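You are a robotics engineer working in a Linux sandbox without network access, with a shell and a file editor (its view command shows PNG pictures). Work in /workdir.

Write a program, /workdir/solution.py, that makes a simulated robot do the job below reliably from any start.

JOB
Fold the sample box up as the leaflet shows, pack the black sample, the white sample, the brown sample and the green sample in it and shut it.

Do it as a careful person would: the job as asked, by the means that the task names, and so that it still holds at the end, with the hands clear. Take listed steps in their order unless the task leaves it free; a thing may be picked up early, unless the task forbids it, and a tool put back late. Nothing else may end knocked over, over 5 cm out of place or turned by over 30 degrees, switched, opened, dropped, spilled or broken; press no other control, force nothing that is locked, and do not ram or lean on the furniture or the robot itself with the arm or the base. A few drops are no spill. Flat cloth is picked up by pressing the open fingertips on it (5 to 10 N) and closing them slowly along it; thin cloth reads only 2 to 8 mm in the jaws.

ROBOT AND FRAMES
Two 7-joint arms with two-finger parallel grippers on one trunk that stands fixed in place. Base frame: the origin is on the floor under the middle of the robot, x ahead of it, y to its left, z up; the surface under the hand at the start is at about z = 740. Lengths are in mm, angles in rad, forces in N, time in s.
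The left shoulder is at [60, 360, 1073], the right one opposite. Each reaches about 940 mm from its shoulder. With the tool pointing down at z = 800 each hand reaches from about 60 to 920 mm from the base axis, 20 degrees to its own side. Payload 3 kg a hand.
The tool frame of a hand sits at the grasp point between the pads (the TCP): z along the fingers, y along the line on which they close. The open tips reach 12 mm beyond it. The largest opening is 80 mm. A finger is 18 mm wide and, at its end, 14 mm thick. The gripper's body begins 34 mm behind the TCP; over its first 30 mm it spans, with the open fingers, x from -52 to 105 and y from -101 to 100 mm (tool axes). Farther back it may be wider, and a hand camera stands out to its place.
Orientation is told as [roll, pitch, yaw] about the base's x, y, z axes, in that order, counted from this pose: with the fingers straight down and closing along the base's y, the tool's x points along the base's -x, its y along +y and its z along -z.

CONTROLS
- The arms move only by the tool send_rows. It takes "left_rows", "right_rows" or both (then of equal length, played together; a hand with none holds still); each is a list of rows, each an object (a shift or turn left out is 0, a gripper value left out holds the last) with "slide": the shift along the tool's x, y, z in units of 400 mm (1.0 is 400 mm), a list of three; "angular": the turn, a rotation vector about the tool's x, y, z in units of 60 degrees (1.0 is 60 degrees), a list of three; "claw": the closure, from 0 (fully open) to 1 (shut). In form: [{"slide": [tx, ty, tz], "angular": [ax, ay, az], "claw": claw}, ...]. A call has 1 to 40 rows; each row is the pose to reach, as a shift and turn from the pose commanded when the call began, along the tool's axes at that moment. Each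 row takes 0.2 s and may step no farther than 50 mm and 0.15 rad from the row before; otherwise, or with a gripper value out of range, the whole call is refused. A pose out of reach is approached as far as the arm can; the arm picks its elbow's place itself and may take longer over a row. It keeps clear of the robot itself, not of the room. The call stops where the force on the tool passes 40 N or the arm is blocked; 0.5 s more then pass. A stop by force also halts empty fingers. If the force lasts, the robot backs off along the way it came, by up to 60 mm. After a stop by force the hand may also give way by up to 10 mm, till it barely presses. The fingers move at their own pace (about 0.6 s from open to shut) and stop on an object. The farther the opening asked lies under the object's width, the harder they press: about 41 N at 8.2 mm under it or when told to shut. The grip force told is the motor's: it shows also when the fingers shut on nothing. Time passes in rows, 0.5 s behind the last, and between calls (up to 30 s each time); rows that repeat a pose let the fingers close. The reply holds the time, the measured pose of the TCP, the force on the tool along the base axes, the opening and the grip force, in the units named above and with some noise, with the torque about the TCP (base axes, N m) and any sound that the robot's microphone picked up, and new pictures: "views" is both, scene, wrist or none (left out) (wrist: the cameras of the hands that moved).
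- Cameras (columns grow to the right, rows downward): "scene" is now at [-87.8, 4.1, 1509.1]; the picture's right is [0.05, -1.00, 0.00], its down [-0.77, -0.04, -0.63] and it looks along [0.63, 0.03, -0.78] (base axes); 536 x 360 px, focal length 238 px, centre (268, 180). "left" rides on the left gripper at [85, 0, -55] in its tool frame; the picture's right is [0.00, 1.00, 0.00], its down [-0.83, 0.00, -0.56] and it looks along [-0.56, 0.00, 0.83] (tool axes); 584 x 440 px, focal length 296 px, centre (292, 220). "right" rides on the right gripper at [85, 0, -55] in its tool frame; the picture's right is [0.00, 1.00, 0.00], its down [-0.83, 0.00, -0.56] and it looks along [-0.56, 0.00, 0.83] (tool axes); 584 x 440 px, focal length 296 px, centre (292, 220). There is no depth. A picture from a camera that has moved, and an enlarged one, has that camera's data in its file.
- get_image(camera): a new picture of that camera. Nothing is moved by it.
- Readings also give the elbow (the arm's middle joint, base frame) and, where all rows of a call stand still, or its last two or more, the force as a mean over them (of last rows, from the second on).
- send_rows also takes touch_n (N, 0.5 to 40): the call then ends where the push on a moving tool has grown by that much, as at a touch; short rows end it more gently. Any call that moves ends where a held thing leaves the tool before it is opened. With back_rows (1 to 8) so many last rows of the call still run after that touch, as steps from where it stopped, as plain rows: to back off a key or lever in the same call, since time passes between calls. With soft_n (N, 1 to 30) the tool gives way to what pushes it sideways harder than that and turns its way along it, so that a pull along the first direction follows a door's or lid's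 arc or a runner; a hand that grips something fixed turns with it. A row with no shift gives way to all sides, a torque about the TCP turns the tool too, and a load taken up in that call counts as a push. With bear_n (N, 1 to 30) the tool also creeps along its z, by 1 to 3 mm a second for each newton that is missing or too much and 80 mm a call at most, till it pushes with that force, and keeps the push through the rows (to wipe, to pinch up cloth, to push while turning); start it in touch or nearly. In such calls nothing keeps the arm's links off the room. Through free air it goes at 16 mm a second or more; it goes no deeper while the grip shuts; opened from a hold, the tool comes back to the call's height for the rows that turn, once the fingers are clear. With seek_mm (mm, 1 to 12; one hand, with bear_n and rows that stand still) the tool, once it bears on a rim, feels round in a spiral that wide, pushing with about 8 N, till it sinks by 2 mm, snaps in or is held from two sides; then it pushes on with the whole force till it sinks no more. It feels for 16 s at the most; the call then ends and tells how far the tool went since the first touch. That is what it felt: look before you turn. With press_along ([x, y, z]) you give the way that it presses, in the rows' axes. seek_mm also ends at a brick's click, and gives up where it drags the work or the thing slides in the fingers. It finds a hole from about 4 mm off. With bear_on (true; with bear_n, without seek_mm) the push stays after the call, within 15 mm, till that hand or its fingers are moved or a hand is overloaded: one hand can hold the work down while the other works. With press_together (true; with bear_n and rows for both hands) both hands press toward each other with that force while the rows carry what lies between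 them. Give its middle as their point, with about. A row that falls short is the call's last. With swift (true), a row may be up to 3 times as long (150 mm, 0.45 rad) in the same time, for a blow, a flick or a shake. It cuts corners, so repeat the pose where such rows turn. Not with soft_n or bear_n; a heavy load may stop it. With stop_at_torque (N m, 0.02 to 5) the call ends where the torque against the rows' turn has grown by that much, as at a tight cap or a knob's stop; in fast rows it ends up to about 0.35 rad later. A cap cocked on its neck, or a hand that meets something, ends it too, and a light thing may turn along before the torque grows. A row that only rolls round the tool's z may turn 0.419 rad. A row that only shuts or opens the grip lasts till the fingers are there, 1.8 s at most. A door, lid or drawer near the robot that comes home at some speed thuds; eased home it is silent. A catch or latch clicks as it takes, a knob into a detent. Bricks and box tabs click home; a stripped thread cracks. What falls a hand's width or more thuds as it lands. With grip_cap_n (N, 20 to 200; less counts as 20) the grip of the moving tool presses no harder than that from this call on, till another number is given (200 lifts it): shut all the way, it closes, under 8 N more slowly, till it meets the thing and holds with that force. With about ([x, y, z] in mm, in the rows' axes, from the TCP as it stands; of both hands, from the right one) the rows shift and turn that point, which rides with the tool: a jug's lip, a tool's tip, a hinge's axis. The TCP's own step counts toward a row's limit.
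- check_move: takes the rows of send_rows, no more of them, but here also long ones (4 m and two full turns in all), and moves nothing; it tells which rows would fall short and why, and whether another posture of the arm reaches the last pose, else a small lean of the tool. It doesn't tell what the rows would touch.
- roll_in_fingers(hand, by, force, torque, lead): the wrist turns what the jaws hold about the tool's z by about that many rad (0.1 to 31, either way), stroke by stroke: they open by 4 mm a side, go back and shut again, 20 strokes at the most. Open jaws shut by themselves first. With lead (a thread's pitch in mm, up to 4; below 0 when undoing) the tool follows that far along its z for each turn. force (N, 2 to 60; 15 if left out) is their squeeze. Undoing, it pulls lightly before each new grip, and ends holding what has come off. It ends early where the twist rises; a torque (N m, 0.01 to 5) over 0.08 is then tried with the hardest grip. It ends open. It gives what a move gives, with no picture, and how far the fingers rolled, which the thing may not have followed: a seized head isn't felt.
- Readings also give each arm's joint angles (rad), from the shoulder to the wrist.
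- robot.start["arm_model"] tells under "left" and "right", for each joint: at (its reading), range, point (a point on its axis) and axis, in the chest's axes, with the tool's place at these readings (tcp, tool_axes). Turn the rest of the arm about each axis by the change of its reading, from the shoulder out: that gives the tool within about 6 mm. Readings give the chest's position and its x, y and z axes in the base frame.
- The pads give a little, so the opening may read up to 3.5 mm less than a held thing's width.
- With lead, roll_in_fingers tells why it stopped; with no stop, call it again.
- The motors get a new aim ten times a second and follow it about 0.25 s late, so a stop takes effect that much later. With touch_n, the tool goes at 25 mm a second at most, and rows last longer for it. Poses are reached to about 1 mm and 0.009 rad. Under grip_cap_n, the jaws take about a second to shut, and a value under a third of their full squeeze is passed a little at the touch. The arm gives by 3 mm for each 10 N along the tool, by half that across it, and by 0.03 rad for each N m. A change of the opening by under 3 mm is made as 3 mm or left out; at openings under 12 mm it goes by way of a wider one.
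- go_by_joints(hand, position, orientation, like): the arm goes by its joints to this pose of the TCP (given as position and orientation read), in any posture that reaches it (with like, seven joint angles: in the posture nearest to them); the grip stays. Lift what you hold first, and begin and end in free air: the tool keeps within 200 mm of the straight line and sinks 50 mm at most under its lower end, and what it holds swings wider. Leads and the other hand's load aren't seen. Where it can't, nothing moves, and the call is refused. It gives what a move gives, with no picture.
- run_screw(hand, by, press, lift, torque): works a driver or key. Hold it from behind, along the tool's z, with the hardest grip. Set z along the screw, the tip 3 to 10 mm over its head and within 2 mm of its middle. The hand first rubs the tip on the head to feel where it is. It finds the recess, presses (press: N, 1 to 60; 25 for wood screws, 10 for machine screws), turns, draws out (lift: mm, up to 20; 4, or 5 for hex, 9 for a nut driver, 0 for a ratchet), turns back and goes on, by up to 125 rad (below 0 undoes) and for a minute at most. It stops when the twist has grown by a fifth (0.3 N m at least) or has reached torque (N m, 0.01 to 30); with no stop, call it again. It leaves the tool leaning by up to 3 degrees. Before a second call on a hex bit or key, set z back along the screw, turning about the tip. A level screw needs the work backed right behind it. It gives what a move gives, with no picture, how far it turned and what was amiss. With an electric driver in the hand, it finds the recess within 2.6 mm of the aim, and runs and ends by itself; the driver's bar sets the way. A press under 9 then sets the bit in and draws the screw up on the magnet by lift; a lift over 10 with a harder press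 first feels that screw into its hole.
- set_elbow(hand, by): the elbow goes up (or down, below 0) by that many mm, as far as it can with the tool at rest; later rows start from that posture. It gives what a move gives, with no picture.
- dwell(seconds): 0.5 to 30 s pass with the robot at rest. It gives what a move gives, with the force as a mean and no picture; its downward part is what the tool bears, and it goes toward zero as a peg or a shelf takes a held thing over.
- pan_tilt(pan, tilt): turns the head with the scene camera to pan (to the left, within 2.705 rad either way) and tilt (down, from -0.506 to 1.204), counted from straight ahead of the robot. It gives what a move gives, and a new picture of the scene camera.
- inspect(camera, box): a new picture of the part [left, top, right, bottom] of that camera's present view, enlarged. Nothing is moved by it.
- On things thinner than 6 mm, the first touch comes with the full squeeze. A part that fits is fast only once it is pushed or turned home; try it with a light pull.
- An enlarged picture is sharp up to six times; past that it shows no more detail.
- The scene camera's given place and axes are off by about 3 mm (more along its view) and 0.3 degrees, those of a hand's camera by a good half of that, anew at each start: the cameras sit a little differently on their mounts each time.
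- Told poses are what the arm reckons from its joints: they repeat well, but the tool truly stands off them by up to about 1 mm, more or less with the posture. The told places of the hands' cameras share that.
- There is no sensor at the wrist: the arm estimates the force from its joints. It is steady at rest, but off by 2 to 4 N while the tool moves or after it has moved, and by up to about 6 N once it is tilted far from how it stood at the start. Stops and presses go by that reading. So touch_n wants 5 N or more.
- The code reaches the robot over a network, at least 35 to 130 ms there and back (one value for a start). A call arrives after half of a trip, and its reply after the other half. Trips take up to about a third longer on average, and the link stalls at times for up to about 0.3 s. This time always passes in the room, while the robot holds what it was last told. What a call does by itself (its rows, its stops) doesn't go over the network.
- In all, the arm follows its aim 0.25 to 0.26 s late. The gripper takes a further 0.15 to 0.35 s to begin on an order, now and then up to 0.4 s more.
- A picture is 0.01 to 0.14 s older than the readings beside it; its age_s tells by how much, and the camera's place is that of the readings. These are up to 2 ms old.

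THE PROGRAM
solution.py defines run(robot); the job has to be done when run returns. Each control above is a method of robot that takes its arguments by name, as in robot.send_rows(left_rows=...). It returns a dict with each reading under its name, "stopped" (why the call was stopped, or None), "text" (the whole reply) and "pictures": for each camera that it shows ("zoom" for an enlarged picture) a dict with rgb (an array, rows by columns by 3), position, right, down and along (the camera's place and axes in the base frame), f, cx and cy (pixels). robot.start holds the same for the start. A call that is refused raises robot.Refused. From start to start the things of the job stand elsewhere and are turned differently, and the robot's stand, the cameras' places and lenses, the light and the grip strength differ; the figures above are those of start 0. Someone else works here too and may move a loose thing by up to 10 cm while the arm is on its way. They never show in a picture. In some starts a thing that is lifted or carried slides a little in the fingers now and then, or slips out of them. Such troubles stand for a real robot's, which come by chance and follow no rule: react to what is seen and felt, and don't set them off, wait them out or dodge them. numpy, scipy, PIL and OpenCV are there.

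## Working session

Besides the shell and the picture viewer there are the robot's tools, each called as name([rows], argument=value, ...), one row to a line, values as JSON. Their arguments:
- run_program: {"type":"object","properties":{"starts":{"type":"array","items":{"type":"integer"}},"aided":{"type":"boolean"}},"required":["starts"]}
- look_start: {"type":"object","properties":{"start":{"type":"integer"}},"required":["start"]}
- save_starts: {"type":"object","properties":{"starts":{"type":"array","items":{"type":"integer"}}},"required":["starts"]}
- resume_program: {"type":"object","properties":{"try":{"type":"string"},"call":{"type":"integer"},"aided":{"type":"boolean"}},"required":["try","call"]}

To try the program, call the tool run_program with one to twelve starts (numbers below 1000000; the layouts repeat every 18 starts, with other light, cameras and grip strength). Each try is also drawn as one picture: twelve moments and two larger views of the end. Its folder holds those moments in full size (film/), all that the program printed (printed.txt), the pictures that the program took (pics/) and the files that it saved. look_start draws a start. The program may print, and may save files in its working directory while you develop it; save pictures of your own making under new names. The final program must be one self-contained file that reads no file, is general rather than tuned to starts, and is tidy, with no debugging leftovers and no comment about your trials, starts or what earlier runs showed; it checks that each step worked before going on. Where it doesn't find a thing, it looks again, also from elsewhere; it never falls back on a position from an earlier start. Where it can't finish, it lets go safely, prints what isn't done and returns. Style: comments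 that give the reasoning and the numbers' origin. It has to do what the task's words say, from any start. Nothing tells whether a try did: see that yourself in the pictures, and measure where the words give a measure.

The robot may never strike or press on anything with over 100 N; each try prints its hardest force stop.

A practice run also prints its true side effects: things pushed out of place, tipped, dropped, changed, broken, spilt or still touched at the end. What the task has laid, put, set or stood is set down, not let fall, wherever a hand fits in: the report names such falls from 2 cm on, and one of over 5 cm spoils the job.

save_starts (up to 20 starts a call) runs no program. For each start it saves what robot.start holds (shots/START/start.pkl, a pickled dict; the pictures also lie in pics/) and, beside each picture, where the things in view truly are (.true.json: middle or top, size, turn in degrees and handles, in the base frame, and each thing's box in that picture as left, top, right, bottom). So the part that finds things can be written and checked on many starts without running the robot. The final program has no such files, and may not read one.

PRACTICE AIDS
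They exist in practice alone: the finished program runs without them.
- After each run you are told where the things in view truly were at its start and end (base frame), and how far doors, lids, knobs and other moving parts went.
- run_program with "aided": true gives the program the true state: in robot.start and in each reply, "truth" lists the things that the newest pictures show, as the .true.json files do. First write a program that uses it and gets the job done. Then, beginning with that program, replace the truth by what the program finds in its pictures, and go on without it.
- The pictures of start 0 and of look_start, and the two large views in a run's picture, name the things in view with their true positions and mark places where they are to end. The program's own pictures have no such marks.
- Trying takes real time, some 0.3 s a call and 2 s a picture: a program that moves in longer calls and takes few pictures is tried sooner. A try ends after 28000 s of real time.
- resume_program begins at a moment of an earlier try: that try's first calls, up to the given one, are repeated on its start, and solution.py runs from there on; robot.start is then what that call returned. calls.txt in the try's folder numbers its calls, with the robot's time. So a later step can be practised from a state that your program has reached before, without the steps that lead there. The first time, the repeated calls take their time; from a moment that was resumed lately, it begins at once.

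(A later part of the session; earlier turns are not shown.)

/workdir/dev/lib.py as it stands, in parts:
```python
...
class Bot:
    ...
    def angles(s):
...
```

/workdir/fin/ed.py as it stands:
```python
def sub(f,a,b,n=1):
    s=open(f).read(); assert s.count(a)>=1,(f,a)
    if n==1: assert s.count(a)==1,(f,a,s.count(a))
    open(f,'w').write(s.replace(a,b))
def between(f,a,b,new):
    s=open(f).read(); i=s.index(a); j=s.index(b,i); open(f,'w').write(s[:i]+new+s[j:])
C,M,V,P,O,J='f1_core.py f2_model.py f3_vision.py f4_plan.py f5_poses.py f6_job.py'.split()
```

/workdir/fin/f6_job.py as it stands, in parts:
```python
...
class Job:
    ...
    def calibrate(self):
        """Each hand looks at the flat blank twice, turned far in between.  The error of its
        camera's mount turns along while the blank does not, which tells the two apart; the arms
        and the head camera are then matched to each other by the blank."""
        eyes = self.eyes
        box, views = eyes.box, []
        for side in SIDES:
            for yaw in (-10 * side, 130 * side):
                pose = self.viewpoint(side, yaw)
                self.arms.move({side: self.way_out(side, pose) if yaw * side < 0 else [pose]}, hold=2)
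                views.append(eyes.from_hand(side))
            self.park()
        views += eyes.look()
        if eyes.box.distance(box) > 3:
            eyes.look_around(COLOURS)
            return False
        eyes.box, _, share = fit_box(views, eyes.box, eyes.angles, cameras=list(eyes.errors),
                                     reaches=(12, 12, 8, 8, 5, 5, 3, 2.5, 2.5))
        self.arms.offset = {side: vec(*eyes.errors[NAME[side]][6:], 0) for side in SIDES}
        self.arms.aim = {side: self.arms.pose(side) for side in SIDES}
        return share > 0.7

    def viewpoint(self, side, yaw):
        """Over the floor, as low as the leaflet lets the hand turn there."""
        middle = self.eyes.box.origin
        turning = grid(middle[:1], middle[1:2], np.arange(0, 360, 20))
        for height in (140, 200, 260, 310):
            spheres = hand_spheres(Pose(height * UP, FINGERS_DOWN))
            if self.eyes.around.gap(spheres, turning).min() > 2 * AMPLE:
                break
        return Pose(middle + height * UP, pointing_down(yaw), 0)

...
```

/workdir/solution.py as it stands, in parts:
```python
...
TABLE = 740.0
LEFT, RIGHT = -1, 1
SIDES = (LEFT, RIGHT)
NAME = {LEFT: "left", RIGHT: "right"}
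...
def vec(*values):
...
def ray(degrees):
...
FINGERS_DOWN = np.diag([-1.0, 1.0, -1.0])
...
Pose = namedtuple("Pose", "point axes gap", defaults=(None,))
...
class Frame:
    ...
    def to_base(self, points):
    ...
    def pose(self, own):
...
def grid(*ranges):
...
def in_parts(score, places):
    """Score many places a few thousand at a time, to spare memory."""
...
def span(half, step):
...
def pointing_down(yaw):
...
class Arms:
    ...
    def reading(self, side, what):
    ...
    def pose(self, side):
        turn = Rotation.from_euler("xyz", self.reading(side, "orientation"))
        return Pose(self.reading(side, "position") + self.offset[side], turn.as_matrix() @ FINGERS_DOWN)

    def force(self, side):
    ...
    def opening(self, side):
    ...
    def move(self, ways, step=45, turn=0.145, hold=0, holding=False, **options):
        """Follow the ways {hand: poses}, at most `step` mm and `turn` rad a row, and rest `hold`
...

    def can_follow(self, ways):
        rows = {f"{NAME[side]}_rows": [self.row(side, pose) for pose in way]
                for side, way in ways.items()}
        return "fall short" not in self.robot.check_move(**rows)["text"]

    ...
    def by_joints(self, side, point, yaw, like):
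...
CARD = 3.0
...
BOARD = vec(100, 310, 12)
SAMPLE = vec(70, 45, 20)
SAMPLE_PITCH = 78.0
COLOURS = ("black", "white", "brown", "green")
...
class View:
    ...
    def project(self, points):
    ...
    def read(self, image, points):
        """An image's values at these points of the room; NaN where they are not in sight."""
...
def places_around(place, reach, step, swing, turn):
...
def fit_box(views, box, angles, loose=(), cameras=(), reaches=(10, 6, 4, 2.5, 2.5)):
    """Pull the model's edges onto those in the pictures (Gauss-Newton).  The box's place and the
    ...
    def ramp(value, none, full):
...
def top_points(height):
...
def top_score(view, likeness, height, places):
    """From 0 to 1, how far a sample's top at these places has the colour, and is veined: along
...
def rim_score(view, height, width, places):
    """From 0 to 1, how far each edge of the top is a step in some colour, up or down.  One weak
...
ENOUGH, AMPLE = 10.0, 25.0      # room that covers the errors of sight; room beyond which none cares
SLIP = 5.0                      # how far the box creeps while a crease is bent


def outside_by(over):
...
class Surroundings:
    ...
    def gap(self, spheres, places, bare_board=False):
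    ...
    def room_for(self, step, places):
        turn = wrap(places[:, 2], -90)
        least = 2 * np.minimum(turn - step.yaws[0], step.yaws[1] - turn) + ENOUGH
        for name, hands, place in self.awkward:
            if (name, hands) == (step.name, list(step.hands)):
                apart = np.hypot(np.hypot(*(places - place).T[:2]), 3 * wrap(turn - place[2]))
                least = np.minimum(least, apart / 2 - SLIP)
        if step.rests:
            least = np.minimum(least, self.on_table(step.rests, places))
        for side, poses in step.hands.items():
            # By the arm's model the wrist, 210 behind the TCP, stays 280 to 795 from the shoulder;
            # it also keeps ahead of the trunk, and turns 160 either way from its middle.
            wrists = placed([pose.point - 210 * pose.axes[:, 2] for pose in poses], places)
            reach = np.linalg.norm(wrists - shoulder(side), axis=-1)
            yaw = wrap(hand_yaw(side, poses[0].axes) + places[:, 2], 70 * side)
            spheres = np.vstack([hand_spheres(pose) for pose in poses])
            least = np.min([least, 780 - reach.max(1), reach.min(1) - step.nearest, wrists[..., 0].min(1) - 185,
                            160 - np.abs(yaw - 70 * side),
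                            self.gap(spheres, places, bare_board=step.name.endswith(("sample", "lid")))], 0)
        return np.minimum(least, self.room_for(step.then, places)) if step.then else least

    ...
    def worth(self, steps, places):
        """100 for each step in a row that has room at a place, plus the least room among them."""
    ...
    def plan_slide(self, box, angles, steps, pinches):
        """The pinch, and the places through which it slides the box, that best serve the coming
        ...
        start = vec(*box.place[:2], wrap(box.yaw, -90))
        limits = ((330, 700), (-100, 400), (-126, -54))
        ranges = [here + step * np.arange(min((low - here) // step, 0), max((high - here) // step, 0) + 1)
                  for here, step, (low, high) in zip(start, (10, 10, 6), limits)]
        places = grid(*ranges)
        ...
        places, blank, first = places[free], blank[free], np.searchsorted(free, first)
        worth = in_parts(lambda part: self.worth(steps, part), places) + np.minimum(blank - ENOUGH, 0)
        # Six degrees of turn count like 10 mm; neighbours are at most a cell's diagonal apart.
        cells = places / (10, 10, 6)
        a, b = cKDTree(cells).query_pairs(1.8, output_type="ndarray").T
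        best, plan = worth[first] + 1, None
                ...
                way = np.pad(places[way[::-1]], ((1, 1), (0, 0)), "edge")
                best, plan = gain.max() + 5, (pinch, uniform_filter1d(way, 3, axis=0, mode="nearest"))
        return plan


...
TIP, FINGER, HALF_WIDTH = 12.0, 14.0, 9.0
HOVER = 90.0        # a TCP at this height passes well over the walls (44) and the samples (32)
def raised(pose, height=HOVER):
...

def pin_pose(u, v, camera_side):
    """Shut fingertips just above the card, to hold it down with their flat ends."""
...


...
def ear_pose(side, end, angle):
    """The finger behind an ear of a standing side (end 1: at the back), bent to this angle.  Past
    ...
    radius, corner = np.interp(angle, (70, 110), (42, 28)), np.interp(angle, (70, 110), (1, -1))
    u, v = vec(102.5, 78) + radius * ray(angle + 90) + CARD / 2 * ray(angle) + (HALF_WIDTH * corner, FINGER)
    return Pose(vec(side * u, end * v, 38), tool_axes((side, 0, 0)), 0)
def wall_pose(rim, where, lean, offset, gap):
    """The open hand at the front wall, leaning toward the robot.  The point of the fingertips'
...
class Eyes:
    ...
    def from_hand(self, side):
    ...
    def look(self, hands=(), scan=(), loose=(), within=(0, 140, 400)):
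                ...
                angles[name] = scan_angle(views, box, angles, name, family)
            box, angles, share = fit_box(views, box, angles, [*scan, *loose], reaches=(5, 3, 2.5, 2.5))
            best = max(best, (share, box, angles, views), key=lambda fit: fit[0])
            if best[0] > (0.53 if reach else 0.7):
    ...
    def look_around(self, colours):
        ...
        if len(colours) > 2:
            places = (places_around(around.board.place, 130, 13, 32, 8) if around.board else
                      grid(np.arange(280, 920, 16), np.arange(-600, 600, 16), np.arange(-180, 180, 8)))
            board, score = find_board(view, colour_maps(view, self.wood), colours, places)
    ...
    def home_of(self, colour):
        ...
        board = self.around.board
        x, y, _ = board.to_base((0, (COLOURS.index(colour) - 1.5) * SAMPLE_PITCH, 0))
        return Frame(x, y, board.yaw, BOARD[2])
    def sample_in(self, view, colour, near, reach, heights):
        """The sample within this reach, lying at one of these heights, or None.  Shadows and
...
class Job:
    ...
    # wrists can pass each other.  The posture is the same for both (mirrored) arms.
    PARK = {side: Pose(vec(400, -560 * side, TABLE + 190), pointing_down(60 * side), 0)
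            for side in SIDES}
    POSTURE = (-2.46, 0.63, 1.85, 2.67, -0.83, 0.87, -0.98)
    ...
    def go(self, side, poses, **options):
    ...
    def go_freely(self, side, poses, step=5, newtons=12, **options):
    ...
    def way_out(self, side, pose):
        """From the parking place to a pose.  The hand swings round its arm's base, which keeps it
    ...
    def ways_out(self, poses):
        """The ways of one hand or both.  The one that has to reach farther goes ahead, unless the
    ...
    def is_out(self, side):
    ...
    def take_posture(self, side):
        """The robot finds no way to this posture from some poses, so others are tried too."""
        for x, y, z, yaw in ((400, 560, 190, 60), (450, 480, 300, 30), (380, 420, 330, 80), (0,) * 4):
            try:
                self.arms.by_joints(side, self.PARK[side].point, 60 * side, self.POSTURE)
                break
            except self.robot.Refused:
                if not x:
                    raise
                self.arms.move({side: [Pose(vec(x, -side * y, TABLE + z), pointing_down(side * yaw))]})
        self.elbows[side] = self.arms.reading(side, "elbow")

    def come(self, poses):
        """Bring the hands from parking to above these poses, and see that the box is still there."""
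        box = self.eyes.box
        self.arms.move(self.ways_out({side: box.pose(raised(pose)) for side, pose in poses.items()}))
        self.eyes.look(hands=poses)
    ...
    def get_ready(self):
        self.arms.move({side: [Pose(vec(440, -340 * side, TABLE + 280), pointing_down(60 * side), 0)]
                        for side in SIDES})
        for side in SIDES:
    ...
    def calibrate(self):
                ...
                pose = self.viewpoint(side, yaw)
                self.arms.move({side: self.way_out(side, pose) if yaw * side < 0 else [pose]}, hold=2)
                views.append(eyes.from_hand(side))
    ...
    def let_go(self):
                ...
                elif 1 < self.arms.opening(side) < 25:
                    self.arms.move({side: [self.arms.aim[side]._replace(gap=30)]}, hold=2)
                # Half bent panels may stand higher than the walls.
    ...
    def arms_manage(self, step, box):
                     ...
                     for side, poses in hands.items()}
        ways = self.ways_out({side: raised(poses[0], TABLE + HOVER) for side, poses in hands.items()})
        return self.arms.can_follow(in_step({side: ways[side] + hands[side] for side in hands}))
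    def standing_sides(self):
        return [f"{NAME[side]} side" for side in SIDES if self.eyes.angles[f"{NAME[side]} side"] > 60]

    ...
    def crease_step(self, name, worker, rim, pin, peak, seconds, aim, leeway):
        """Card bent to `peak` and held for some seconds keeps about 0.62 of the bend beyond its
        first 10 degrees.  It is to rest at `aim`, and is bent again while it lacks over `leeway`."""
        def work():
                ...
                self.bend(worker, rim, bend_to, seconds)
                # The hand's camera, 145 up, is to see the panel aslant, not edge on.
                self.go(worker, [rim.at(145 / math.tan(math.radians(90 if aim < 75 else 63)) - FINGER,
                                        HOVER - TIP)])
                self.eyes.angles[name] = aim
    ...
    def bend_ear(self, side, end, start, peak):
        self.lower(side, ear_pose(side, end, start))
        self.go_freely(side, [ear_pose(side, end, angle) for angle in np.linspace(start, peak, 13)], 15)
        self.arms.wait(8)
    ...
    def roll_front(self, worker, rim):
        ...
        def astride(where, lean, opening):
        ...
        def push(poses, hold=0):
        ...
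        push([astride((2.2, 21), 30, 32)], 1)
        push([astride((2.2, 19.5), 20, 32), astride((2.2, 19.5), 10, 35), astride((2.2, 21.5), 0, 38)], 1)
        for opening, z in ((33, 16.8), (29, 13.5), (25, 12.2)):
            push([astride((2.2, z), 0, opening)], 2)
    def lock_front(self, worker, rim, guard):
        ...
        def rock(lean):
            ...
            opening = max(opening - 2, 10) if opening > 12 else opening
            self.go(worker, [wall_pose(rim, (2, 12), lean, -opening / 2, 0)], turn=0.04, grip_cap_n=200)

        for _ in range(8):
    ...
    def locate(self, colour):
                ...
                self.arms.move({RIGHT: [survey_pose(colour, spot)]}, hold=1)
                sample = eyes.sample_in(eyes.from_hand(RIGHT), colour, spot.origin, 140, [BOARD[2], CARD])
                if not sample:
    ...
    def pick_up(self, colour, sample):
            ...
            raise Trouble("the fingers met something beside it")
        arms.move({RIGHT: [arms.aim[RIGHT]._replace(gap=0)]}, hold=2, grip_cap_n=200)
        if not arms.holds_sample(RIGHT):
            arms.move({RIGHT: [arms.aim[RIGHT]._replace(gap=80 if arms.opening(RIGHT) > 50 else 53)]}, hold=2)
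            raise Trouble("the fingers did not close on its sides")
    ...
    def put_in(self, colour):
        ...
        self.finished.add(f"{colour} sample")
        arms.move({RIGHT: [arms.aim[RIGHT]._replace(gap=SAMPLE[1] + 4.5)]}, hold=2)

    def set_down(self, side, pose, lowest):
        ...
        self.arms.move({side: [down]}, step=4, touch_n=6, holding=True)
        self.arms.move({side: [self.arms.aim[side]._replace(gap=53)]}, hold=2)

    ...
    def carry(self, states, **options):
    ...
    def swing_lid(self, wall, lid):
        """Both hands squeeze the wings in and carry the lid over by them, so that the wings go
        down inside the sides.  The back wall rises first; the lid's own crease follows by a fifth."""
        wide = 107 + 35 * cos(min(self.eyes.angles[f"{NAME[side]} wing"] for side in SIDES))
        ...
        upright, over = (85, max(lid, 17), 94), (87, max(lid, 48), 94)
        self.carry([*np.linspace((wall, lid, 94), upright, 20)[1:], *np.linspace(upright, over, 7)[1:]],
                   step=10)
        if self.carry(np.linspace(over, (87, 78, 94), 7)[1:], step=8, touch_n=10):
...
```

```bash
cd /workdir/fin; cat f2_model.py f3_vision.py
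```

```text
# --------------------------------------------------------------------------- the things

# The blank as it lies flat, measured on rectified pictures.  Each panel turns about a hinge in
# the middle of the card's thickness; `out` leads from the hinge into the panel.
CARD = 3.0
Panel = namedtuple("Panel", "parent hinge out outline")


def both_halves(half):
    return half + [(-u, v) for u, v in reversed(half)]


PANELS = {
    "floor": Panel(None, (0, 0), (0, 1), both_halves([(101.3, -81.5), (101.3, 81.5)])),
    "front wall": Panel("floor", (0, -81.5), (0, -1),
                        both_halves([(103.5, -81.5), (103.5, -124.5)])),
    "wall top": Panel("front wall", (0, -124.5), (0, -1),
                      both_halves([(99, -124.5), (99, -131.5)])),
    "inner wall": Panel("wall top", (0, -131.5), (0, -1), both_halves(
        [(99, -131.5), (96.5, -172.3), (75, -172.3), (73, -175.5), (40, -175.5), (38, -172.3)])),
    "back wall": Panel("floor", (0, 81.5), (0, 1), both_halves([(102, 81.5), (102, 124)])),
    "lid": Panel("back wall", (0, 124), (0, 1), both_halves([(97.3, 124), (97.3, 277.3)])),
    "flap": Panel("lid", (0, 277.3), (0, 1), both_halves([(91.5, 277.3), (81, 312.5)])),
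}
PANELS.update({
    f"{NAME[s]} {name}": Panel(parent.format(NAME[s]), (s * hinge[0], hinge[1]),
                               (s * out[0], out[1]), [(s * u, v) for u, v in outline])
    for s in SIDES for name, parent, hinge, out, outline in (
        ("side", "floor", (101.3, 0), (1, 0), [(101.3, -78), (143.5, -78), (143.5, 78), (101.3, 78)]),
        ("front ear", "{} side", (0, -78), (0, -1),
         [(105.5, -78), (143, -78), (143, -115), (133, -134), (105.5, -134)]),
        ("back ear", "{} side", (0, 78), (0, 1),
         [(105.5, 78), (143, 78), (143, 110), (133, 129), (105.5, 129)]),
        ("wing", "lid", (97.3, 0), (1, 0),
         [(97.3, 130), (111, 137), (119, 146), (132.5, 168.5), (132.5, 256), (97.3, 270)]))})

# The leaflet is an A3 page that leans back over a flat foot; the samples lie in a row on a board.
LEAFLET = vec(420, 193, 265)
LEAFLET_LEAN = 27.0
BOARD = vec(100, 310, 12)
SAMPLE = vec(70, 45, 20)
SAMPLE_PITCH = 78.0
COLOURS = ("black", "white", "brown", "green")


def children(name):
    return [child for child, panel in PANELS.items() if panel.parent == name]


def hinge_motions(angles):
    """For each panel the turn and shift that take it from the flat blank to its folded place.
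    An angle of None is one that is not known."""
    motions = {None: (np.eye(3), np.zeros(3))}
    for name, panel in PANELS.items():
        axes, shift = motions[panel.parent]
        if angles.get(name):
            pivot = vec(*panel.hinge, CARD / 2)
            turn = turned((panel.out[1], -panel.out[0], 0), angles[name])
            axes, shift = axes @ turn, shift + axes @ (pivot - turn @ pivot)
        motions[name] = axes, shift
    return motions


def panel_borders():
    """Each straight border of a panel: its name, two ends, outward normal, and if it is a cut."""
    outlines = {name: np.array(panel.outline, np.float32) for name, panel in PANELS.items()}
    for name, outline in outlines.items():
        sense = np.sign(cv2.contourArea(outline, oriented=True))
        for a, b in zip(outline.astype(float), np.roll(outline, -1, 0).astype(float)):
            out = sense * vec(b[1] - a[1], a[0] - b[0]) / np.linalg.norm(b - a)
            beside = tuple((a + b) / 2 + 0.5 * out)
            cut = all(cv2.pointPolygonTest(other, beside, False) < 0 for other in outlines.values())
            yield name, a, b, out, cut


BORDERS = list(panel_borders())


def border_marks():
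    """Points 5 mm apart on the borders of both faces, the borders' directions, and the panels."""
    marks = [((*(a + (b - a) * (i + 0.5) / count), z), (-out[1], out[0], 0), name)
             for name, a, b, out, cut in BORDERS
             for count in [int(np.linalg.norm(b - a) / 5)] for i in range(count)
             for z in ((0, CARD) if cut else (0,))]
    return tuple(np.array(column) for column in zip(*marks))


MARKS, MARK_WAYS, MARK_PANELS = border_marks()
MARKS_OF = {name: MARK_PANELS == name for name in PANELS}


def folded_marks(angles):
    """The marks and their directions in the box's frame, with the panels at these angles."""
    points, ways = np.empty_like(MARKS), np.empty_like(MARKS)
    motions = hinge_motions(angles)
    for name, own in MARKS_OF.items():
        axes, shift = motions[name]
        points[own], ways[own] = MARKS[own] @ axes.T + shift, MARK_WAYS[own] @ axes.T
    return points, ways


def hand_spheres(pose):
    """Spheres (x, y, z, radius) that cover a hand, from the robot's description and pictures."""
    jaw = (pose.gap or 0) / 2
    spheres = [(0, s * (jaw + 5), 3, 10) for s in SIDES] + [(0, s * (jaw + 13), -20, 15) for s in SIDES]
    spheres += [(0, y, z, 28) for y in (-74, -37, 0, 37, 74) for z in (-60, -92)]
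    spheres += [(-35, 0, -53, 19), (55, 0, -80, 18), (86, 0, -58, 23), (0, -70, -128, 26),
                (0, 70, -128, 26), (0, 0, -140, 48), (0, 0, -200, 50)]
    spheres = np.array(spheres, float)
    spheres[:, :3] = pose.point + spheres[:, :3] @ pose.axes.T
    return spheres


def hands_apart(one, other):
    one, other = hand_spheres(one)[:, None], hand_spheres(other)
    return (np.linalg.norm((one - other)[..., :3], axis=-1) - (one + other)[..., 3]).min()


def shoulder(side):
    return vec(60, -360 * side, 1073)


def limb_spheres(arms):
    """Spheres that cover both arms, the hands and what they hold as they stand now, generously."""
    spheres = []
    for side in SIDES:
        pose = arms.pose(side)._replace(gap=arms.opening(side))
        joints = (shoulder(side), arms.reading(side, "elbow"), pose.point - 250 * pose.axes[:, 2])
        spheres += [(*(a + t * (b - a)), 105) for a, b in zip(joints, joints[1:])
                    for t in np.linspace(0, 1, 7)]
        spheres += list(hand_spheres(pose) + (0, 0, 0, 3))
        if arms.holds_sample(side):
            spheres += [(*(pose.point + pose.axes @ (x, y, 4)), 20) for x in (-28, 0, 28) for y in (-12, 12)]
    return np.array(spheres)


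# --------------------------------------------------------------------------- seeing

class View:
    """A picture and its camera.  `error` is how the camera truly sits on its mount (a shift and
    a rotation vector in its own axes) and how far in x and y its arm stands off what it reckons.
    What the spheres in `limbs` may hide is left out."""

    def __init__(self, picture, camera, error, limbs):
        self.camera, self.error = camera, error
        self.position = vec(*picture["position"])
        self.axes = np.column_stack([picture[key] for key in ("right", "down", "along")])
        self.focal, self.centre = picture["f"], vec(picture["cx"], picture["cy"])
        smooth = cv2.GaussianBlur(np.asarray(picture["rgb"], np.float32), (0, 0), 0.7)
        self.size = vec(smooth.shape[1], smooth.shape[0])
        self.blue = np.ascontiguousarray(smooth[..., 2])
        self.logs = np.log(smooth + 6)
        self.logs[self.hidden(limbs)] = np.nan
        # White card is far bluer than wood, in sun and in shade alike.
        self.paleness = self.logs[..., 2] - self.logs[..., 0]

    def hidden(self, limbs):
        width, height = self.size.astype(int)
        pixels = grid(np.arange(2, height, 4), np.arange(2, width, 4))[:, ::-1]
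        sight = np.column_stack([(pixels - self.centre) / self.focal, np.ones(len(pixels))])
        sight /= np.linalg.norm(sight, axis=1, keepdims=True)
        centres = (limbs[:, :3] - self.eye()) @ self.axes
        tangents = (centres ** 2).sum(1) - limbs[:, 3] ** 2
        apart = tangents > 25 ** 2          # not the spheres about the camera itself
        hit = (sight @ centres[apart].T > np.sqrt(tangents[apart])).any(1)
        hit = hit.reshape(-1, len(range(2, width, 4))).astype(np.uint8)
        mask = cv2.resize(hit, (width, height), interpolation=cv2.INTER_NEAREST) > 0
        mask[:3] = mask[-3:] = mask[:, :3] = mask[:, -3:] = True
        return mask

    def eye(self):
        return self.position + self.axes @ self.error[:3] + (*self.error[6:], 0)

    def project(self, points):
        axes = self.axes @ Rotation.from_rotvec(self.error[3:6], degrees=True).as_matrix()
        own = (points - self.eye().astype(points.dtype)) @ axes.astype(points.dtype)
        return self.centre + self.focal * own[..., :2] / np.maximum(own[..., 2:], 1)

    def pixel_size(self, points):
        return np.maximum((points - self.position) @ self.axes[:, 2], 1) / self.focal

    def read(self, image, points):
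        """An image's values at these points of the room; NaN where they are not in sight."""
        column, row = np.moveaxis(np.clip(self.project(points), 0, self.size - 1), -1, 0).astype(int)
        return image[row, column]

    def shows(self, points):
        return np.isfinite(self.read(self.paleness, points))


def best_place(score, places):
    scores = in_parts(score, places)
    return places[np.argmax(scores)], float(scores.max())


def places_around(place, reach, step, swing, turn):
    return place + grid(span(reach, step), span(reach, step), span(swing, turn))


def outline_score(view, image, points, outward, width):
    """Scores places from 0 to 1 by how much higher the image is inside an outline than outside.
    The pairs of points lie at mixed distances up to `width`, which gives the score a peak."""
    apart = outward * width * np.resize((1, 0.4, 0.7, 0.2), len(points))[:, None]

    def score(places):
        inside, outside = (view.read(image, placed(points + s * apart, places)) for s in (-1, 1))
        return np.nan_to_num(np.clip(inside - outside, -0.3, 0.3)).mean(1) / 0.3
    return score


def find_outline(view, points, outward, places):
    """The best of the coarse places for a white outline, sharpened on finer grids."""
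    few = slice(None, None, max(1, len(points) // 60))
    place, _ = best_place(outline_score(view, view.paleness, points[few], outward[few], 24), places)
    for width, reach, step, swing, turn in ((14, 30, 6, 8, 2), (8, 8, 2, 2, 0.5)):
        place, score = best_place(outline_score(view, view.paleness, points, outward, width),
                                  places_around(place, reach, step, swing, turn))
    return Frame(*place), score


def draw_box(view, box, angles):
    """Where the view should show white card (1), as against table or the brown cut edges (0),
    at twice the picture's size."""
    canvas = np.zeros(2 * view.size[::-1].astype(int), np.uint8)
    motions, eye, layers = hinge_motions(angles), box.to_own(view.eye()), []
    for name, panel in PANELS.items():
        axes, shift = motions[name]
        own_eye = (eye - shift) @ axes
        shapes = [([(*a, 0), (*b, 0), (*b, CARD), (*a, CARD)], not cut)
                  for owner, a, b, out, cut in BORDERS
                  if owner == name and (own_eye[:2] - a) @ out > 0]
        if not 0 < own_eye[2] < CARD:
            shapes.append(([(*corner, CARD * (own_eye[2] > 0)) for corner in panel.outline], True))
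        middle = axes @ vec(*np.mean(panel.outline, 0), CARD / 2) + shift
        # Lying panels first, then standing ones from far to near, then those that lie on top.
        order = (int(middle[2] > 5) + int(middle[2] > 38), -np.linalg.norm(middle - eye))
        layers.append((order, [(np.array(shape) @ axes.T + shift, white) for shape, white in shapes]))
    for _, shapes in sorted(layers, key=lambda layer: layer[0]):
        for corners, white in shapes:
            corners = box.to_base(corners)
            if view.pixel_size(corners).min() * view.focal > 15:
                pixels = np.clip(2 * view.project(corners) - 0.5, -2e4, 2e4)
                cv2.fillPoly(canvas, [np.round(16 * pixels).astype(np.int32)], int(white), shift=4)
    return canvas


def expected_edges(view, box, angles, width=1.0):
    """The marks at which the picture should turn from white card to something darker within
    `width` pixels: their numbers, pixels, and the way in the picture that leads off the white."""
    points, ways = folded_marks(angles)
    points, ways = box.to_base(points), ways @ box.axes.T
    pixels = view.project(points)
    along = view.project(points + ways) - pixels
    length = np.linalg.norm(along, axis=1, keepdims=True)
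    normals = along[:, ::-1] * (1, -1) / np.maximum(length, 1e-6)
    canvas = draw_box(view, box, angles)

    def white(where):
        column, row = np.clip(2 * where, 0, 2 * view.size - 1).astype(int).T
        return canvas[row, column].astype(int)

    fall = white(pixels - width * normals) - white(pixels + width * normals)
    good = (fall != 0) & view.shows(points) & (length[:, 0] * view.pixel_size(points) > 0.3)
    good &= np.isin(MARK_PANELS, [name for name in PANELS if angles[name] is not None])
    return np.flatnonzero(good), pixels[good], (normals * fall[:, None])[good], points[good]


def find_edges(view, pixels, normals, reach):
    """How far along each normal (up to `reach` pixels) the blue falls steeply, and by what share.
    Wood has about half the blue of card, a cut edge less; creases and soft shadows stay under
    a tenth."""
    steps = np.arange(-math.ceil(reach.max()) - 2, math.ceil(reach.max()) + 2.1, 0.5)
    where = (pixels[:, None] + normals[:, None] * steps[:, None] - 0.5).astype(np.float32)
    blue = cv2.remap(view.blue, where[..., 0], where[..., 1], cv2.INTER_LINEAR,
                     borderMode=cv2.BORDER_REPLICATE)
    fall, steps = blue[:, :-4] - blue[:, 4:], steps[2:-2]
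    share = (fall / (blue[:, :-4] + 10))[:, 1:-1]
    before, at, after = fall[:, :-2], fall[:, 1:-1], fall[:, 2:]
    offset = steps[1:-1] + 0.25 * (after - before) / np.maximum(2 * at - before - after, 1e-3)
    peak = (at >= before) & (at > after) & (np.abs(offset) <= reach[:, None])
    share = np.where(peak, share, 0)
    best = np.argmax(np.minimum(share, 0.25) * (1 - 0.5 * np.abs(offset) / reach[:, None]), 1)
    rows = np.arange(len(best))
    return offset[rows, best], share[rows, best]


def edge_votes(views, box, angles, panels=PANELS):
    """How many expected edge marks of these panels the pictures bear out, and of how many."""
    found = expected = 0
    for view in views:
        marks, pixels, normals, points = expected_edges(view, box, angles)
        own = np.isin(MARK_PANELS[marks], list(panels))
        if own.any():
            reach = np.maximum(2 / view.pixel_size(points[own]), 1.2)
            found += (find_edges(view, pixels[own], normals[own], reach)[1] > 0.12).sum()
            expected += own.sum()
    return found, expected


def fit_box(views, box, angles, loose=(), cameras=(), reaches=(10, 6, 4, 2.5, 2.5)):
    """Pull the model's edges onto those in the pictures (Gauss-Newton).  The box's place and the
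    angles of the `loose` panels may change, and the mounting errors of `cameras` do in place.
    Returns the place, the angles, and the share of the expected edges that was found."""
    errors = [next(view.error for view in views if view.camera == name) for name in cameras]
    start = np.concatenate([box.place, [angles[name] for name in loose], *errors])
    # What may be believed beforehand: the cameras' figures are those of the robot's data sheet.
    spread = np.concatenate([[50, 50, 20], [8] * len(loose)] + [
        [3, 3, 5, 0.3, 0.3, 0.3, 0.1, 0.1] if name == "scene" else [2, 2, 3, 0.2, 0.2, 0.2, 1.5, 1.5]
        for name in cameras])
    belief = np.concatenate([start[:3 + len(loose)], np.zeros(8 * len(cameras))])

    def unpack(values):
        for error, part in zip(errors, values[3 + len(loose):].reshape(-1, 8)):
            error[:] = part
        return Frame(*values[:3]), {**angles, **dict(zip(loose, values[3:]))}

    def misses(values, matches):
        frame, folds = unpack(values)
        points = frame.to_base(folded_marks(folds)[0])
        return np.concatenate([((view.project(points[marks]) - goals) * normals).sum(1) * size
                               for view, marks, goals, normals, size in matches])

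    values = start.copy()
    for reach in reaches:
        matches = []
        for view in views:
            marks, pixels, normals, points = expected_edges(view, *unpack(values))
            if len(marks):
                size = view.pixel_size(points)
                offset, share = find_edges(view, pixels, normals, np.maximum(reach / size, 1.5))
                seen = share > 0.12
                matches.append((view, marks[seen], (pixels + normals * offset[:, None])[seen],
                                normals[seen], size[seen]))
        if sum(len(match[1]) for match in matches) < 20:
            break
        miss = misses(values, matches)
        slopes = np.column_stack([(misses(values + nudge, matches) - miss) / 0.01
                                  for nudge in 0.01 * np.eye(len(values))])
        change = np.zeros(len(values))
        for _ in range(4):
            # Neighbouring marks err alike, so each counts as if it were good to 2 mm only.
            weights = 1 / (1 + ((miss + slopes @ change) / (reach / 3)) ** 2) / 2 ** 2
            change = np.linalg.solve(slopes.T * weights @ slopes + np.diag(spread ** -2.0),
                                     (belief - values) / spread ** 2 - slopes.T * weights @ miss)
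        values += change
    box, angles = unpack(values)
    found, expected = edge_votes(views, box, angles)
    return box, angles, found / max(expected, 40)


def scan_angle(views, box, angles, name, panels):
    """The angle of a panel at which the edges of these panels best explain the pictures."""
    candidates = np.arange(0, 126, 3.0)
    votes = [edge_votes(views, box, {**angles, name: angle}, panels) for angle in candidates]
    scores = np.array([found - 0.5 * expected for found, expected in votes])
    return float(candidates[np.argmax(np.convolve(scores, (1, 2, 1), "same"))])


def search_box(view, guess, angles, places):
    """Search these places for the outline that the box would show against the table at `guess`."""
    marks, pixels, normals, points = expected_edges(view, guess, angles,
                                                    12 / view.pixel_size(guess.origin))
    outward = np.cross(folded_marks(angles)[1][marks] @ guess.axes.T, UP)
    outward *= np.sign(((view.project(points + outward) - pixels) * normals).sum(1))[:, None]
    keep = (np.isin(marks, expected_edges(view, guess, angles)[0])
            & (np.linalg.norm(outward, axis=1) > 0.7))
    return find_outline(view, guess.to_own(points[keep]), outward[keep] @ guess.axes, places)[0]


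def find_leaflet(view, places):
    """The leaflet by the borders of its page and the ends of its foot."""
    width, depth, height = LEAFLET
    across, front = vec(width / 2, 0, 0), vec(0, -depth / 2, 0)
    up = vec(0, sin(LEAFLET_LEAN), cos(LEAFLET_LEAN))
    page, foot = up * height / up[2], vec(0, depth, 0)
    border = [(front + t * across, -up) for t in np.linspace(-0.99, 0.99, 60)]
    border += [(front + page + t * across, up) for t in np.linspace(-0.99, 0.99, 30)]
    border += [(front + t * way + s * across, vec(s, 0, 0))
               for way in (page, foot) for s in SIDES for t in np.linspace(0.02, 0.98, 25)]
    return find_outline(view, *(np.array(column) for column in zip(*border)), places)


def find_table_edge(view, inside):
    """The table's front edge as a frame whose x leads inward.  Coming from `inside`, it is the
    first line at which the brightness falls by a fifth: the top's front face is in shade."""
    depths, along = np.arange(inside, 100, -4.0), span(350, 10)
    falls = {}
    for yaw in span(8, 1):
        light = view.read(view.logs[..., 0], Frame(0, 100, yaw).to_base(grid(depths, along, [0])))
        light = light.reshape(len(depths), -1)
        falls[yaw] = np.median(np.nan_to_num(light[:-3] - light[3:]), 1)
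    edges = [(fall[i:i + 3].max(), depths[i + 3], yaw) for yaw, fall in falls.items()
             for i in np.flatnonzero(fall > 0.22)[:1]]
    if not edges:
        raise Trouble("the table's edge is not to be seen")
    _, depth, yaw = max(edge for edge in edges if edge[1] > max(other[1] for other in edges) - 20)
    return Frame(*Frame(0, 100, yaw).to_base((depth, 0, 0))[:2], yaw)


def colour_maps(view, wood):
    """How much each pixel looks like each sample, from 0 to 1.  Colours count relative to the
    table's wood, which takes out the light's and the camera's cast; each ramp lies between the
    sample's own value and that of the board, the wood or the card."""
    red, green, blue = np.moveaxis(view.logs - wood[view.camera], -1, 0)

    def ramp(value, none, full):
        return np.clip((value - none) / (full - none), 0, 1)

    greenish = ramp(green - red, 0.2, 0.36)
    neutral = ramp(blue - green, 0.08, 0.2) * (1 - greenish)
    return {"black": neutral * ramp(green, -0.15, -0.55), "white": neutral * ramp(green, -0.7, -0.3),
            "brown": ramp(red - blue, 0.06, 0.22) * ramp(green, 0, -0.3), "green": greenish}


def top_points(height):
    return grid(span(27, 13.5), span(14, 14), [height + SAMPLE[2]])


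def find_board(view, maps, colours, places):
    """The board by the row of samples that lies on it."""
    slots = {colour: top_points(BOARD[2])[::2] + (0, (COLOURS.index(colour) - 1.5) * SAMPLE_PITCH, 0)
             for colour in colours}

    def score(candidates):
        return sum(np.nan_to_num(view.read(maps[colour], placed(points, candidates))).mean(1)
                   for colour, points in slots.items()) / len(slots)

    place, _ = best_place(score, places)
    place, best = best_place(score, places_around(place, 16, 4, 8, 2))
    return Frame(*place), best


def top_score(view, likeness, height, places):
    """From 0 to 1, how far a sample's top at these places has the colour, and is veined: along
    points 7 apart, the brightness bends by a tenth on stone, and hardly at all on card."""
    points = placed(grid(span(15, 7.5), span(28, 7), [height + SAMPLE[2]])[:, (1, 0, 2)], places)
    rough = np.nan_to_num(np.abs(np.diff(view.read(view.logs[..., 1], points), 2)))
    return (np.nan_to_num(view.read(likeness, points)).mean(1)
            * np.minimum(np.median(rough, 1) / 0.1, 1))


def rim_score(view, height, width, places):
    """From 0 to 1, how far each edge of the top is a step in some colour, up or down.  One weak
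    edge costs little, a missing one much: a shaded face may have almost the colour of the top."""
    steps = []
    for out in (vec(1, 0, 0), vec(-1, 0, 0), vec(0, 1, 0), vec(0, -1, 0)):
        rim = (out / 2 + np.linspace(-0.45, 0.45, 20)[:, None] * np.cross(UP, out) + UP) * SAMPLE
        apart = out * width * np.resize((1, 0.4, 0.7, 0.2), len(rim))[:, None]
        inside, outside = (view.read(view.logs, placed(rim + height * UP + s * apart, places))
                           for s in (-1, 1))
        steps.append(np.abs(np.nan_to_num(np.clip(inside - outside, -0.3, 0.3)).mean(1)).max(1) / 0.3)
    return np.mean(np.sqrt(steps), 0) ** 2


def find_sample(view, likeness, height, places):
    """The best of these places for a sample that lies flat at this height, sharpened on finer
    grids, and its score."""
    def score(width):
        return lambda part: top_score(view, likeness, height, part) * rim_score(view, height, width, part)

    coloured = in_parts(lambda part: top_score(view, likeness, height, part), places)
    places = places[np.argsort(-coloured)[:3000]]
    found = []
    for place in places[np.argsort(-score(12)(places))[:4]]:
        for width, reach, step, swing, turn in ((7, 6, 2, 12, 4), (3.5, 2, 0.7, 3, 1)):
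            place, best = best_place(score(width), places_around(place, reach, step, swing, turn))
        found.append((Frame(*place, height), best))
    return max(found, key=lambda one: one[1])
```

```bash
cd /workdir/fin; awk 'length>100 {print FILENAME":"FNR": "length}' f[1-6]_*.py | tr '\n' ' '
```

```text
f1_core.py:183: 104 f2_model.py:31: 102 f2_model.py:107: 104 f2_model.py:135: 109 f3_vision.py:50: 101 f3_vision.py:103: 102 f3_vision.py:174: 101 f3_vision.py:277: 101 f3_vision.py:287: 101 f3_vision.py:317: 102 f3_vision.py:325: 106 f4_plan.py:84: 112 f4_plan.py:86: 108 f4_plan.py:110: 106 f4_plan.py:117: 102 f4_plan.py:135: 102 f5_poses.py:47: 108 f6_job.py:60: 103 f6_job.py:98: 103 f6_job.py:246: 102 f6_job.py:253: 103 f6_job.py:257: 101 f6_job.py:259: 101 f6_job.py:285: 101 f6_job.py:313: 102 f6_job.py:435: 102 f6_job.py:439: 102 f6_job.py:479: 101 f6_job.py:491: 102 f6_job.py:625: 104 f6_job.py:730: 106 f6_job.py:746: 104 f6_job.py:802: 106 f6_job.py:823: 110 f6_job.py:887: 102 f6_job.py:896: 104 
```

```bash
cd /workdir/fin; for f in f[1-6]_*.py; do cp $f old/${f%%_*}_085.py; done; python3 - <<'E'
import sys; sys.path.insert(0,'/workdir/fin')
from ed import *
sub(C,'''        return Pose(self.reading(side, "position") + self.offset[side], turn.as_matrix() @ FINGERS_DOWN)''','''        return Pose(self.reading(side, "position") + self.offset[side],
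                    turn.as_matrix() @ FINGERS_DOWN)''')
sub(M,'''        ("side", "floor", (101.3, 0), (1, 0), [(101.3, -78), (143.5, -78), (143.5, 78), (101.3, 78)]),''','''        ("side", "floor", (101.3, 0), (1, 0),
         [(101.3, -78), (143.5, -78), (143.5, 78), (101.3, 78)]),''')
sub(M,'''    spheres = [(0, s * (jaw + 5), 3, 10) for s in SIDES] + [(0, s * (jaw + 13), -20, 15) for s in SIDES]''','''    spheres = [(0, s * (jaw + 5), 3, 10) for s in SIDES]
    spheres += [(0, s * (jaw + 13), -20, 15) for s in SIDES]''')
sub(M,'''            spheres += [(*(pose.point + pose.axes @ (x, y, 4)), 20) for x in (-28, 0, 28) for y in (-12, 12)]''','''            spheres += [(*(pose.point + pose.axes @ (x, y, 4)), 20)
                        for x in (-28, 0, 28) for y in (-12, 12)]''')
sub(V,'''        column, row = np.moveaxis(np.clip(self.project(points), 0, self.size - 1), -1, 0).astype(int)
        return image[row, column]''','''        pixels = np.clip(self.project(points), 0, self.size - 1).astype(int)
        return image[pixels[..., 1], pixels[..., 0]]''')
sub(V,'''        layers.append((order, [(np.array(shape) @ axes.T + shift, white) for shape, white in shapes]))''','''        shapes = [(np.array(shape) @ axes.T + shift, white) for shape, white in shapes]
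        layers.append((order, shapes))''')
sub(V,'''    spread = np.concatenate([[50, 50, 20], [8] * len(loose)] + [
        [3, 3, 5, 0.3, 0.3, 0.3, 0.1, 0.1] if name == "scene" else [2, 2, 3, 0.2, 0.2, 0.2, 1.5, 1.5]
        for name in cameras])''','''    on_head, on_hand = (3, 3, 5, 0.3, 0.3, 0.3, 0.1, 0.1), (2, 2, 3, 0.2, 0.2, 0.2, 1.5, 1.5)
    spread = np.concatenate([[50, 50, 20], [8] * len(loose)]
                            + [on_head if name == "scene" else on_hand for name in cameras])''')
sub(V,'''    return {"black": neutral * ramp(green, -0.15, -0.55), "white": neutral * ramp(green, -0.7, -0.3),
            "brown": ramp(red - blue, 0.06, 0.22) * ramp(green, 0, -0.3), "green": greenish}''','''    return {"black": neutral * ramp(green, -0.15, -0.55),
            "white": neutral * ramp(green, -0.7, -0.3),
            "brown": ramp(red - blue, 0.06, 0.22) * ramp(green, 0, -0.3),
            "green": greenish}''')
sub(V,'''    slots = {colour: top_points(BOARD[2])[::2] + (0, (COLOURS.index(colour) - 1.5) * SAMPLE_PITCH, 0)
             for colour in colours}''','''    top = grid(span(27, 13.5), span(14, 14), [BOARD[2] + SAMPLE[2]])[::2]
    slots = {colour: top + place_on_board(colour) for colour in colours}''')
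sub(V,'''def top_points(height):
    return grid(span(27, 13.5), span(14, 14), [height + SAMPLE[2]])


''','')
sub(M,'''def children(name):''','''def place_on_board(colour):
    return vec(0, (COLOURS.index(colour) - 1.5) * SAMPLE_PITCH, 0)


def children(name):''')
sub(J,"board.to_base((0, (COLOURS.index(colour) - 1.5) * SAMPLE_PITCH, 0))","board.to_base(place_on_board(colour))")
sub(V,'''        steps.append(np.abs(np.nan_to_num(np.clip(inside - outside, -0.3, 0.3)).mean(1)).max(1) / 0.3)''','''        step = np.nan_to_num(np.clip(inside - outside, -0.3, 0.3)).mean(1) / 0.3
        steps.append(np.abs(step).max(1))''')
sub(V,'''        return lambda part: top_score(view, likeness, height, part) * rim_score(view, height, width, part)''','''        return lambda part: (top_score(view, likeness, height, part)
                             * rim_score(view, height, width, part))''')
sub(P,'''            least = np.min([least, 780 - reach.max(1), reach.min(1) - step.nearest, wrists[..., 0].min(1) - 185,
                            160 - np.abs(yaw - 70 * side),
                            self.gap(spheres, places, bare_board=step.name.endswith(("sample", "lid")))], 0)''','''            gap = self.gap(spheres, places, bare_board=step.name.endswith(("sample", "lid")))
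            least = np.min([least, gap, 780 - reach.max(1), reach.min(1) - step.nearest,
                            wrists[..., 0].min(1) - 185, 160 - np.abs(yaw - 70 * side)], 0)''')
sub(P,'''        ranges = [here + step * np.arange(min((low - here) // step, 0), max((high - here) // step, 0) + 1)
                  for here, step, (low, high) in zip(start, (10, 10, 6), limits)]''','''        ranges = [here + step * np.arange(min(low - here, 0) // step, max(high - here, 0) // step + 1)
                  for here, step, (low, high) in zip(start, CELL, limits)]''')
sub(P,'''here + step * np.arange(min(low - here, 0) // step, max(high - here, 0) // step + 1)
                  for here, step, (low, high) in zip(start, CELL, limits)]''','''at + step * np.arange(min(low - at, 0) // step, max(high - at, 0) // step + 1)
                  for at, step, (low, high) in zip(start, CELL, limits)]''')
sub(P,'''        worth = in_parts(lambda part: self.worth(steps, part), places) + np.minimum(blank - ENOUGH, 0)
        # Six degrees of turn count like 10 mm; neighbours are at most a cell's diagonal apart.
        cells = places / (10, 10, 6)''','''        worth = in_parts(lambda part: self.worth(steps, part), places)
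        worth += np.minimum(blank - ENOUGH, 0)
        # Neighbours are at most a cell's diagonal apart.
        cells = places / CELL''')
sub(P,'''SLIP = 5.0                      # how far the box creeps while a crease is bent
''','''SLIP = 5.0                      # how far the box creeps while a crease is bent
CELL = (10, 10, 6)              # of the grid of places: 6 degrees move the walls by about 10 mm
''')
sub(P,'''                best, plan = gain.max() + 5, (pinch, uniform_filter1d(way, 3, axis=0, mode="nearest"))''','''                best = gain.max() + 5
                plan = pinch, uniform_filter1d(way, 3, axis=0, mode="nearest")''')
sub(O,'''    u, v = vec(102.5, 78) + radius * ray(angle + 90) + CARD / 2 * ray(angle) + (HALF_WIDTH * corner, FINGER)''','''    touch = vec(102.5, 78) + radius * ray(angle + 90) + CARD / 2 * ray(angle)
    u, v = touch + (HALF_WIDTH * corner, FINGER)''')
sub(J,'''            box, angles, share = fit_box(views, box, angles, [*scan, *loose], reaches=(5, 3, 2.5, 2.5))''','''            box, angles, share = fit_box(views, box, angles, [*scan, *loose],
                                         reaches=(5, 3, 2.5, 2.5))''')
sub(J,'''            places = (places_around(around.board.place, 130, 13, 32, 8) if around.board else
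                      grid(np.arange(280, 920, 16), np.arange(-600, 600, 16), np.arange(-180, 180, 8)))''','''            places = (places_around(around.board.place, 130, 13, 32, 8) if around.board else
                      grid(np.arange(280, 920, 16), span(600, 16), np.arange(-180, 180, 8)))''')
sub(J,'''        for x, y, z, yaw in ((400, 560, 190, 60), (450, 480, 300, 30), (380, 420, 330, 80), (0,) * 4):
            try:
                self.arms.by_joints(side, self.PARK[side].point, 60 * side, self.POSTURE)
                break
            except self.robot.Refused:
                if not x:
                    raise
                self.arms.move({side: [Pose(vec(x, -side * y, TABLE + z), pointing_down(side * yaw))]})
''','''        for other in ((400, 560, 190, 60), (450, 480, 300, 30), (380, 420, 330, 80), None):
            try:
                self.arms.by_joints(side, self.PARK[side].point, 60 * side, self.POSTURE)
                break
            except self.robot.Refused:
                if not other:
                    raise
                self.arms.move({side: [own_side_pose(side, *other)]})
''')
sub(O,'''def pin_pose(u, v, camera_side):''','''def own_side_pose(side, x, y, height, yaw):
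    """Shut fingers pointing down, in the base frame; y and yaw are mirrored for the two arms."""
    return Pose(vec(x, -side * y, TABLE + height), pointing_down(side * yaw), 0)


def pin_pose(u, v, camera_side):''')
sub(J,'''    PARK = {side: Pose(vec(400, -560 * side, TABLE + 190), pointing_down(60 * side), 0)
            for side in SIDES}''','''    PARK = {side: own_side_pose(side, 400, 560, 190, 60) for side in SIDES}''')
sub(J,'''        self.arms.move({side: [Pose(vec(440, -340 * side, TABLE + 280), pointing_down(60 * side), 0)]
                        for side in SIDES})''','''        self.arms.move({side: [own_side_pose(side, 440, 340, 280, 60)] for side in SIDES})''')
sub(J,'''        """Bring the hands from parking to above these poses, and see that the box is still there."""
        box = self.eyes.box
        self.arms.move(self.ways_out({side: box.pose(raised(pose)) for side, pose in poses.items()}))''','''        """Bring the parked hands above these poses, and see that the box is still there."""
        box = self.eyes.box
        above = {side: box.pose(raised(pose)) for side, pose in poses.items()}
        self.arms.move(self.ways_out(above))''')
sub(J,'''                self.arms.move({side: self.way_out(side, pose) if yaw * side < 0 else [pose]}, hold=2)''','''                way = [pose] if self.is_out(side) else self.way_out(side, pose)
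                self.arms.move({side: way}, hold=2)''')
sub(J,'''        ways = self.ways_out({side: raised(poses[0], TABLE + HOVER) for side, poses in hands.items()})''','''        ways = self.ways_out({side: raised(hands[side][0], TABLE + HOVER) for side in hands})''')
sub(J,'''        return [f"{NAME[side]} side" for side in SIDES if self.eyes.angles[f"{NAME[side]} side"] > 60]''','''        return [wall for wall in ("left side", "right side") if self.eyes.angles[wall] > 60]''')
sub(J,'''        first 10 degrees.  It is to rest at `aim`, and is bent again while it lacks over `leeway`."""''','''        first 10 degrees.  It is to rest at `aim`, and is bent again if it lacks over `leeway`."""''')
sub(J,'''                self.go(worker, [rim.at(145 / math.tan(math.radians(90 if aim < 75 else 63)) - FINGER,
                                        HOVER - TIP)])''','''                self.go(worker, [rim.at(-FINGER if aim < 75 else 60, HOVER - TIP)])''')
sub(J,'''                # The hand's camera, 145 up, is to see the panel aslant, not edge on.''','''                # The hand's camera is to see the panel aslant, not edge on.''')
sub(J,'''        self.go_freely(side, [ear_pose(side, end, angle) for angle in np.linspace(start, peak, 13)], 15)''','''        way = [ear_pose(side, end, angle) for angle in np.linspace(start, peak, 13)]
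        self.go_freely(side, way, step=15)''')
sub(J,'''        push([astride((2.2, 19.5), 20, 32), astride((2.2, 19.5), 10, 35), astride((2.2, 21.5), 0, 38)], 1)''','''        push([astride((2.2, 19.5), 20, 32), astride((2.2, 19.5), 10, 35),
              astride((2.2, 21.5), 0, 38)], 1)''')
sub(J,'''            self.go(worker, [wall_pose(rim, (2, 12), lean, -opening / 2, 0)], turn=0.04, grip_cap_n=200)''','''            self.go(worker, [wall_pose(rim, (2, 12), lean, -opening / 2, 0)], turn=0.04,
                    grip_cap_n=200)''')
sub(J,'''                sample = eyes.sample_in(eyes.from_hand(RIGHT), colour, spot.origin, 140, [BOARD[2], CARD])''','''                view = eyes.from_hand(RIGHT)
                sample = eyes.sample_in(view, colour, spot.origin, 140, [BOARD[2], CARD])''')
sub(J,'''            arms.move({RIGHT: [arms.aim[RIGHT]._replace(gap=80 if arms.opening(RIGHT) > 50 else 53)]}, hold=2)''','''            arms.set_gap(RIGHT, 80 if arms.opening(RIGHT) > 50 else 53)''')
sub(J,'''        arms.move({RIGHT: [arms.aim[RIGHT]._replace(gap=0)]}, hold=2, grip_cap_n=200)''','''        arms.set_gap(RIGHT, 0, grip_cap_n=200)''')
sub(J,'''        arms.move({RIGHT: [arms.aim[RIGHT]._replace(gap=SAMPLE[1] + 4.5)]}, hold=2)''','''        arms.set_gap(RIGHT, SAMPLE[1] + 4.5)''')
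sub(J,'''        self.arms.move({side: [self.arms.aim[side]._replace(gap=53)]}, hold=2)''','''        self.arms.set_gap(side, 53)''')
sub(J,'''                    self.arms.move({side: [self.arms.aim[side]._replace(gap=30)]}, hold=2)''','''                    self.arms.set_gap(side, 30)''')
sub(C,'''    def can_follow(self, ways):''','''    def set_gap(self, side, gap, **options):
        self.move({side: [self.aim[side]._replace(gap=gap)]}, hold=2, **options)

    def can_follow(self, ways):''')
sub(J,'''        """Both hands squeeze the wings in and carry the lid over by them, so that the wings go
        down inside the sides.  The back wall rises first; the lid's own crease follows by a fifth."""''','''        """Both hands squeeze the wings in and carry the lid over by them, so that the wings go down
        inside the sides.  The back wall rises first; the lid's own crease follows by a fifth."""''')
sub(J,'''        self.carry([*np.linspace((wall, lid, 94), upright, 20)[1:], *np.linspace(upright, over, 7)[1:]],
                   step=10)''','''        self.carry([*np.linspace((wall, lid, 94), upright, 20)[1:],
                    *np.linspace(upright, over, 7)[1:]], step=10)''')
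E
awk 'length>100 {print FILENAME":"FNR": "$0}' f[1-6]_*.py; ./mk.py final; cat > lint.py <<'E'
import ast,re,sys,builtins
src=open('/workdir/solution.py').read(); t=ast.parse(src)
names=set()
for n in ast.walk(t):
    if isinstance(n,(ast.FunctionDef,ast.ClassDef)): names.add(n.name)
for n in t.body:
    if isinstance(n,ast.Assign):
        for x in ast.walk(n.targets[0]):
            if isinstance(x,ast.Name): names.add(x.id)
    if isinstance(n,(ast.Import,ast.ImportFrom)):
        for a in n.names: names.add((a.asname or a.name))
for nm in sorted(names):
    if len(re.findall(r'\b'+nm+r'\b',src))<2 and not nm.startswith('__'): print('unused',nm)
bound={x.id for x in ast.walk(t) if isinstance(x,ast.Name) and not isinstance(x.ctx,ast.Load)}|{a.arg for x in ast.walk(t) if isinstance(x,ast.arguments) for a in x.args+x.kwonlyargs+[y for y in (x.vararg,x.kwarg) if y]}|names|set(dir(builtins))|{h.name for h in ast.walk(t) if isinstance(h,ast.ExceptHandler)}
print('undefined',{x.id for x in ast.walk(t) if isinstance(x,ast.Name)}-bound)
for f in ast.walk(t):
    if isinstance(f,ast.FunctionDef):
        loads={x.id for x in ast.walk(f) if isinstance(x,ast.Name) and isinstance(x.ctx,ast.Load)}
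        st={x.id for x in ast.walk(f) if isinstance(x,ast.Name) and isinstance(x.ctx,ast.Store)}|{a.arg for a in f.args.args}
        u=st-loads-{'_','self'}
        if u: print(f.name,'unused local',u)
E
python3 lint.py
```

```text
1982 lines
unused run
undefined set()
viewpoint unused local {'side'}
```

```bash
cd /workdir/fin; sed -i 's/def viewpoint(self, side, yaw)/def viewpoint(self, yaw)/; s/self.viewpoint(side, yaw)/self.viewpoint(yaw)/' f6_job.py; ./mk.py; python3 t6.py 4 | cut -c1-250
```

```text
2122 lines
4 [528.0, 37.0, -85.0] l=l-15; r=r-15; left ears: l@-104,10 ->[ 448   47 -109] n12 r7; f=l-216; f=r336; right wing: l@-104,10 ->[408   7 -79] n8 r7; black sample: l@-104,10 ->[418 -43 -79] n8 r30 5s
```

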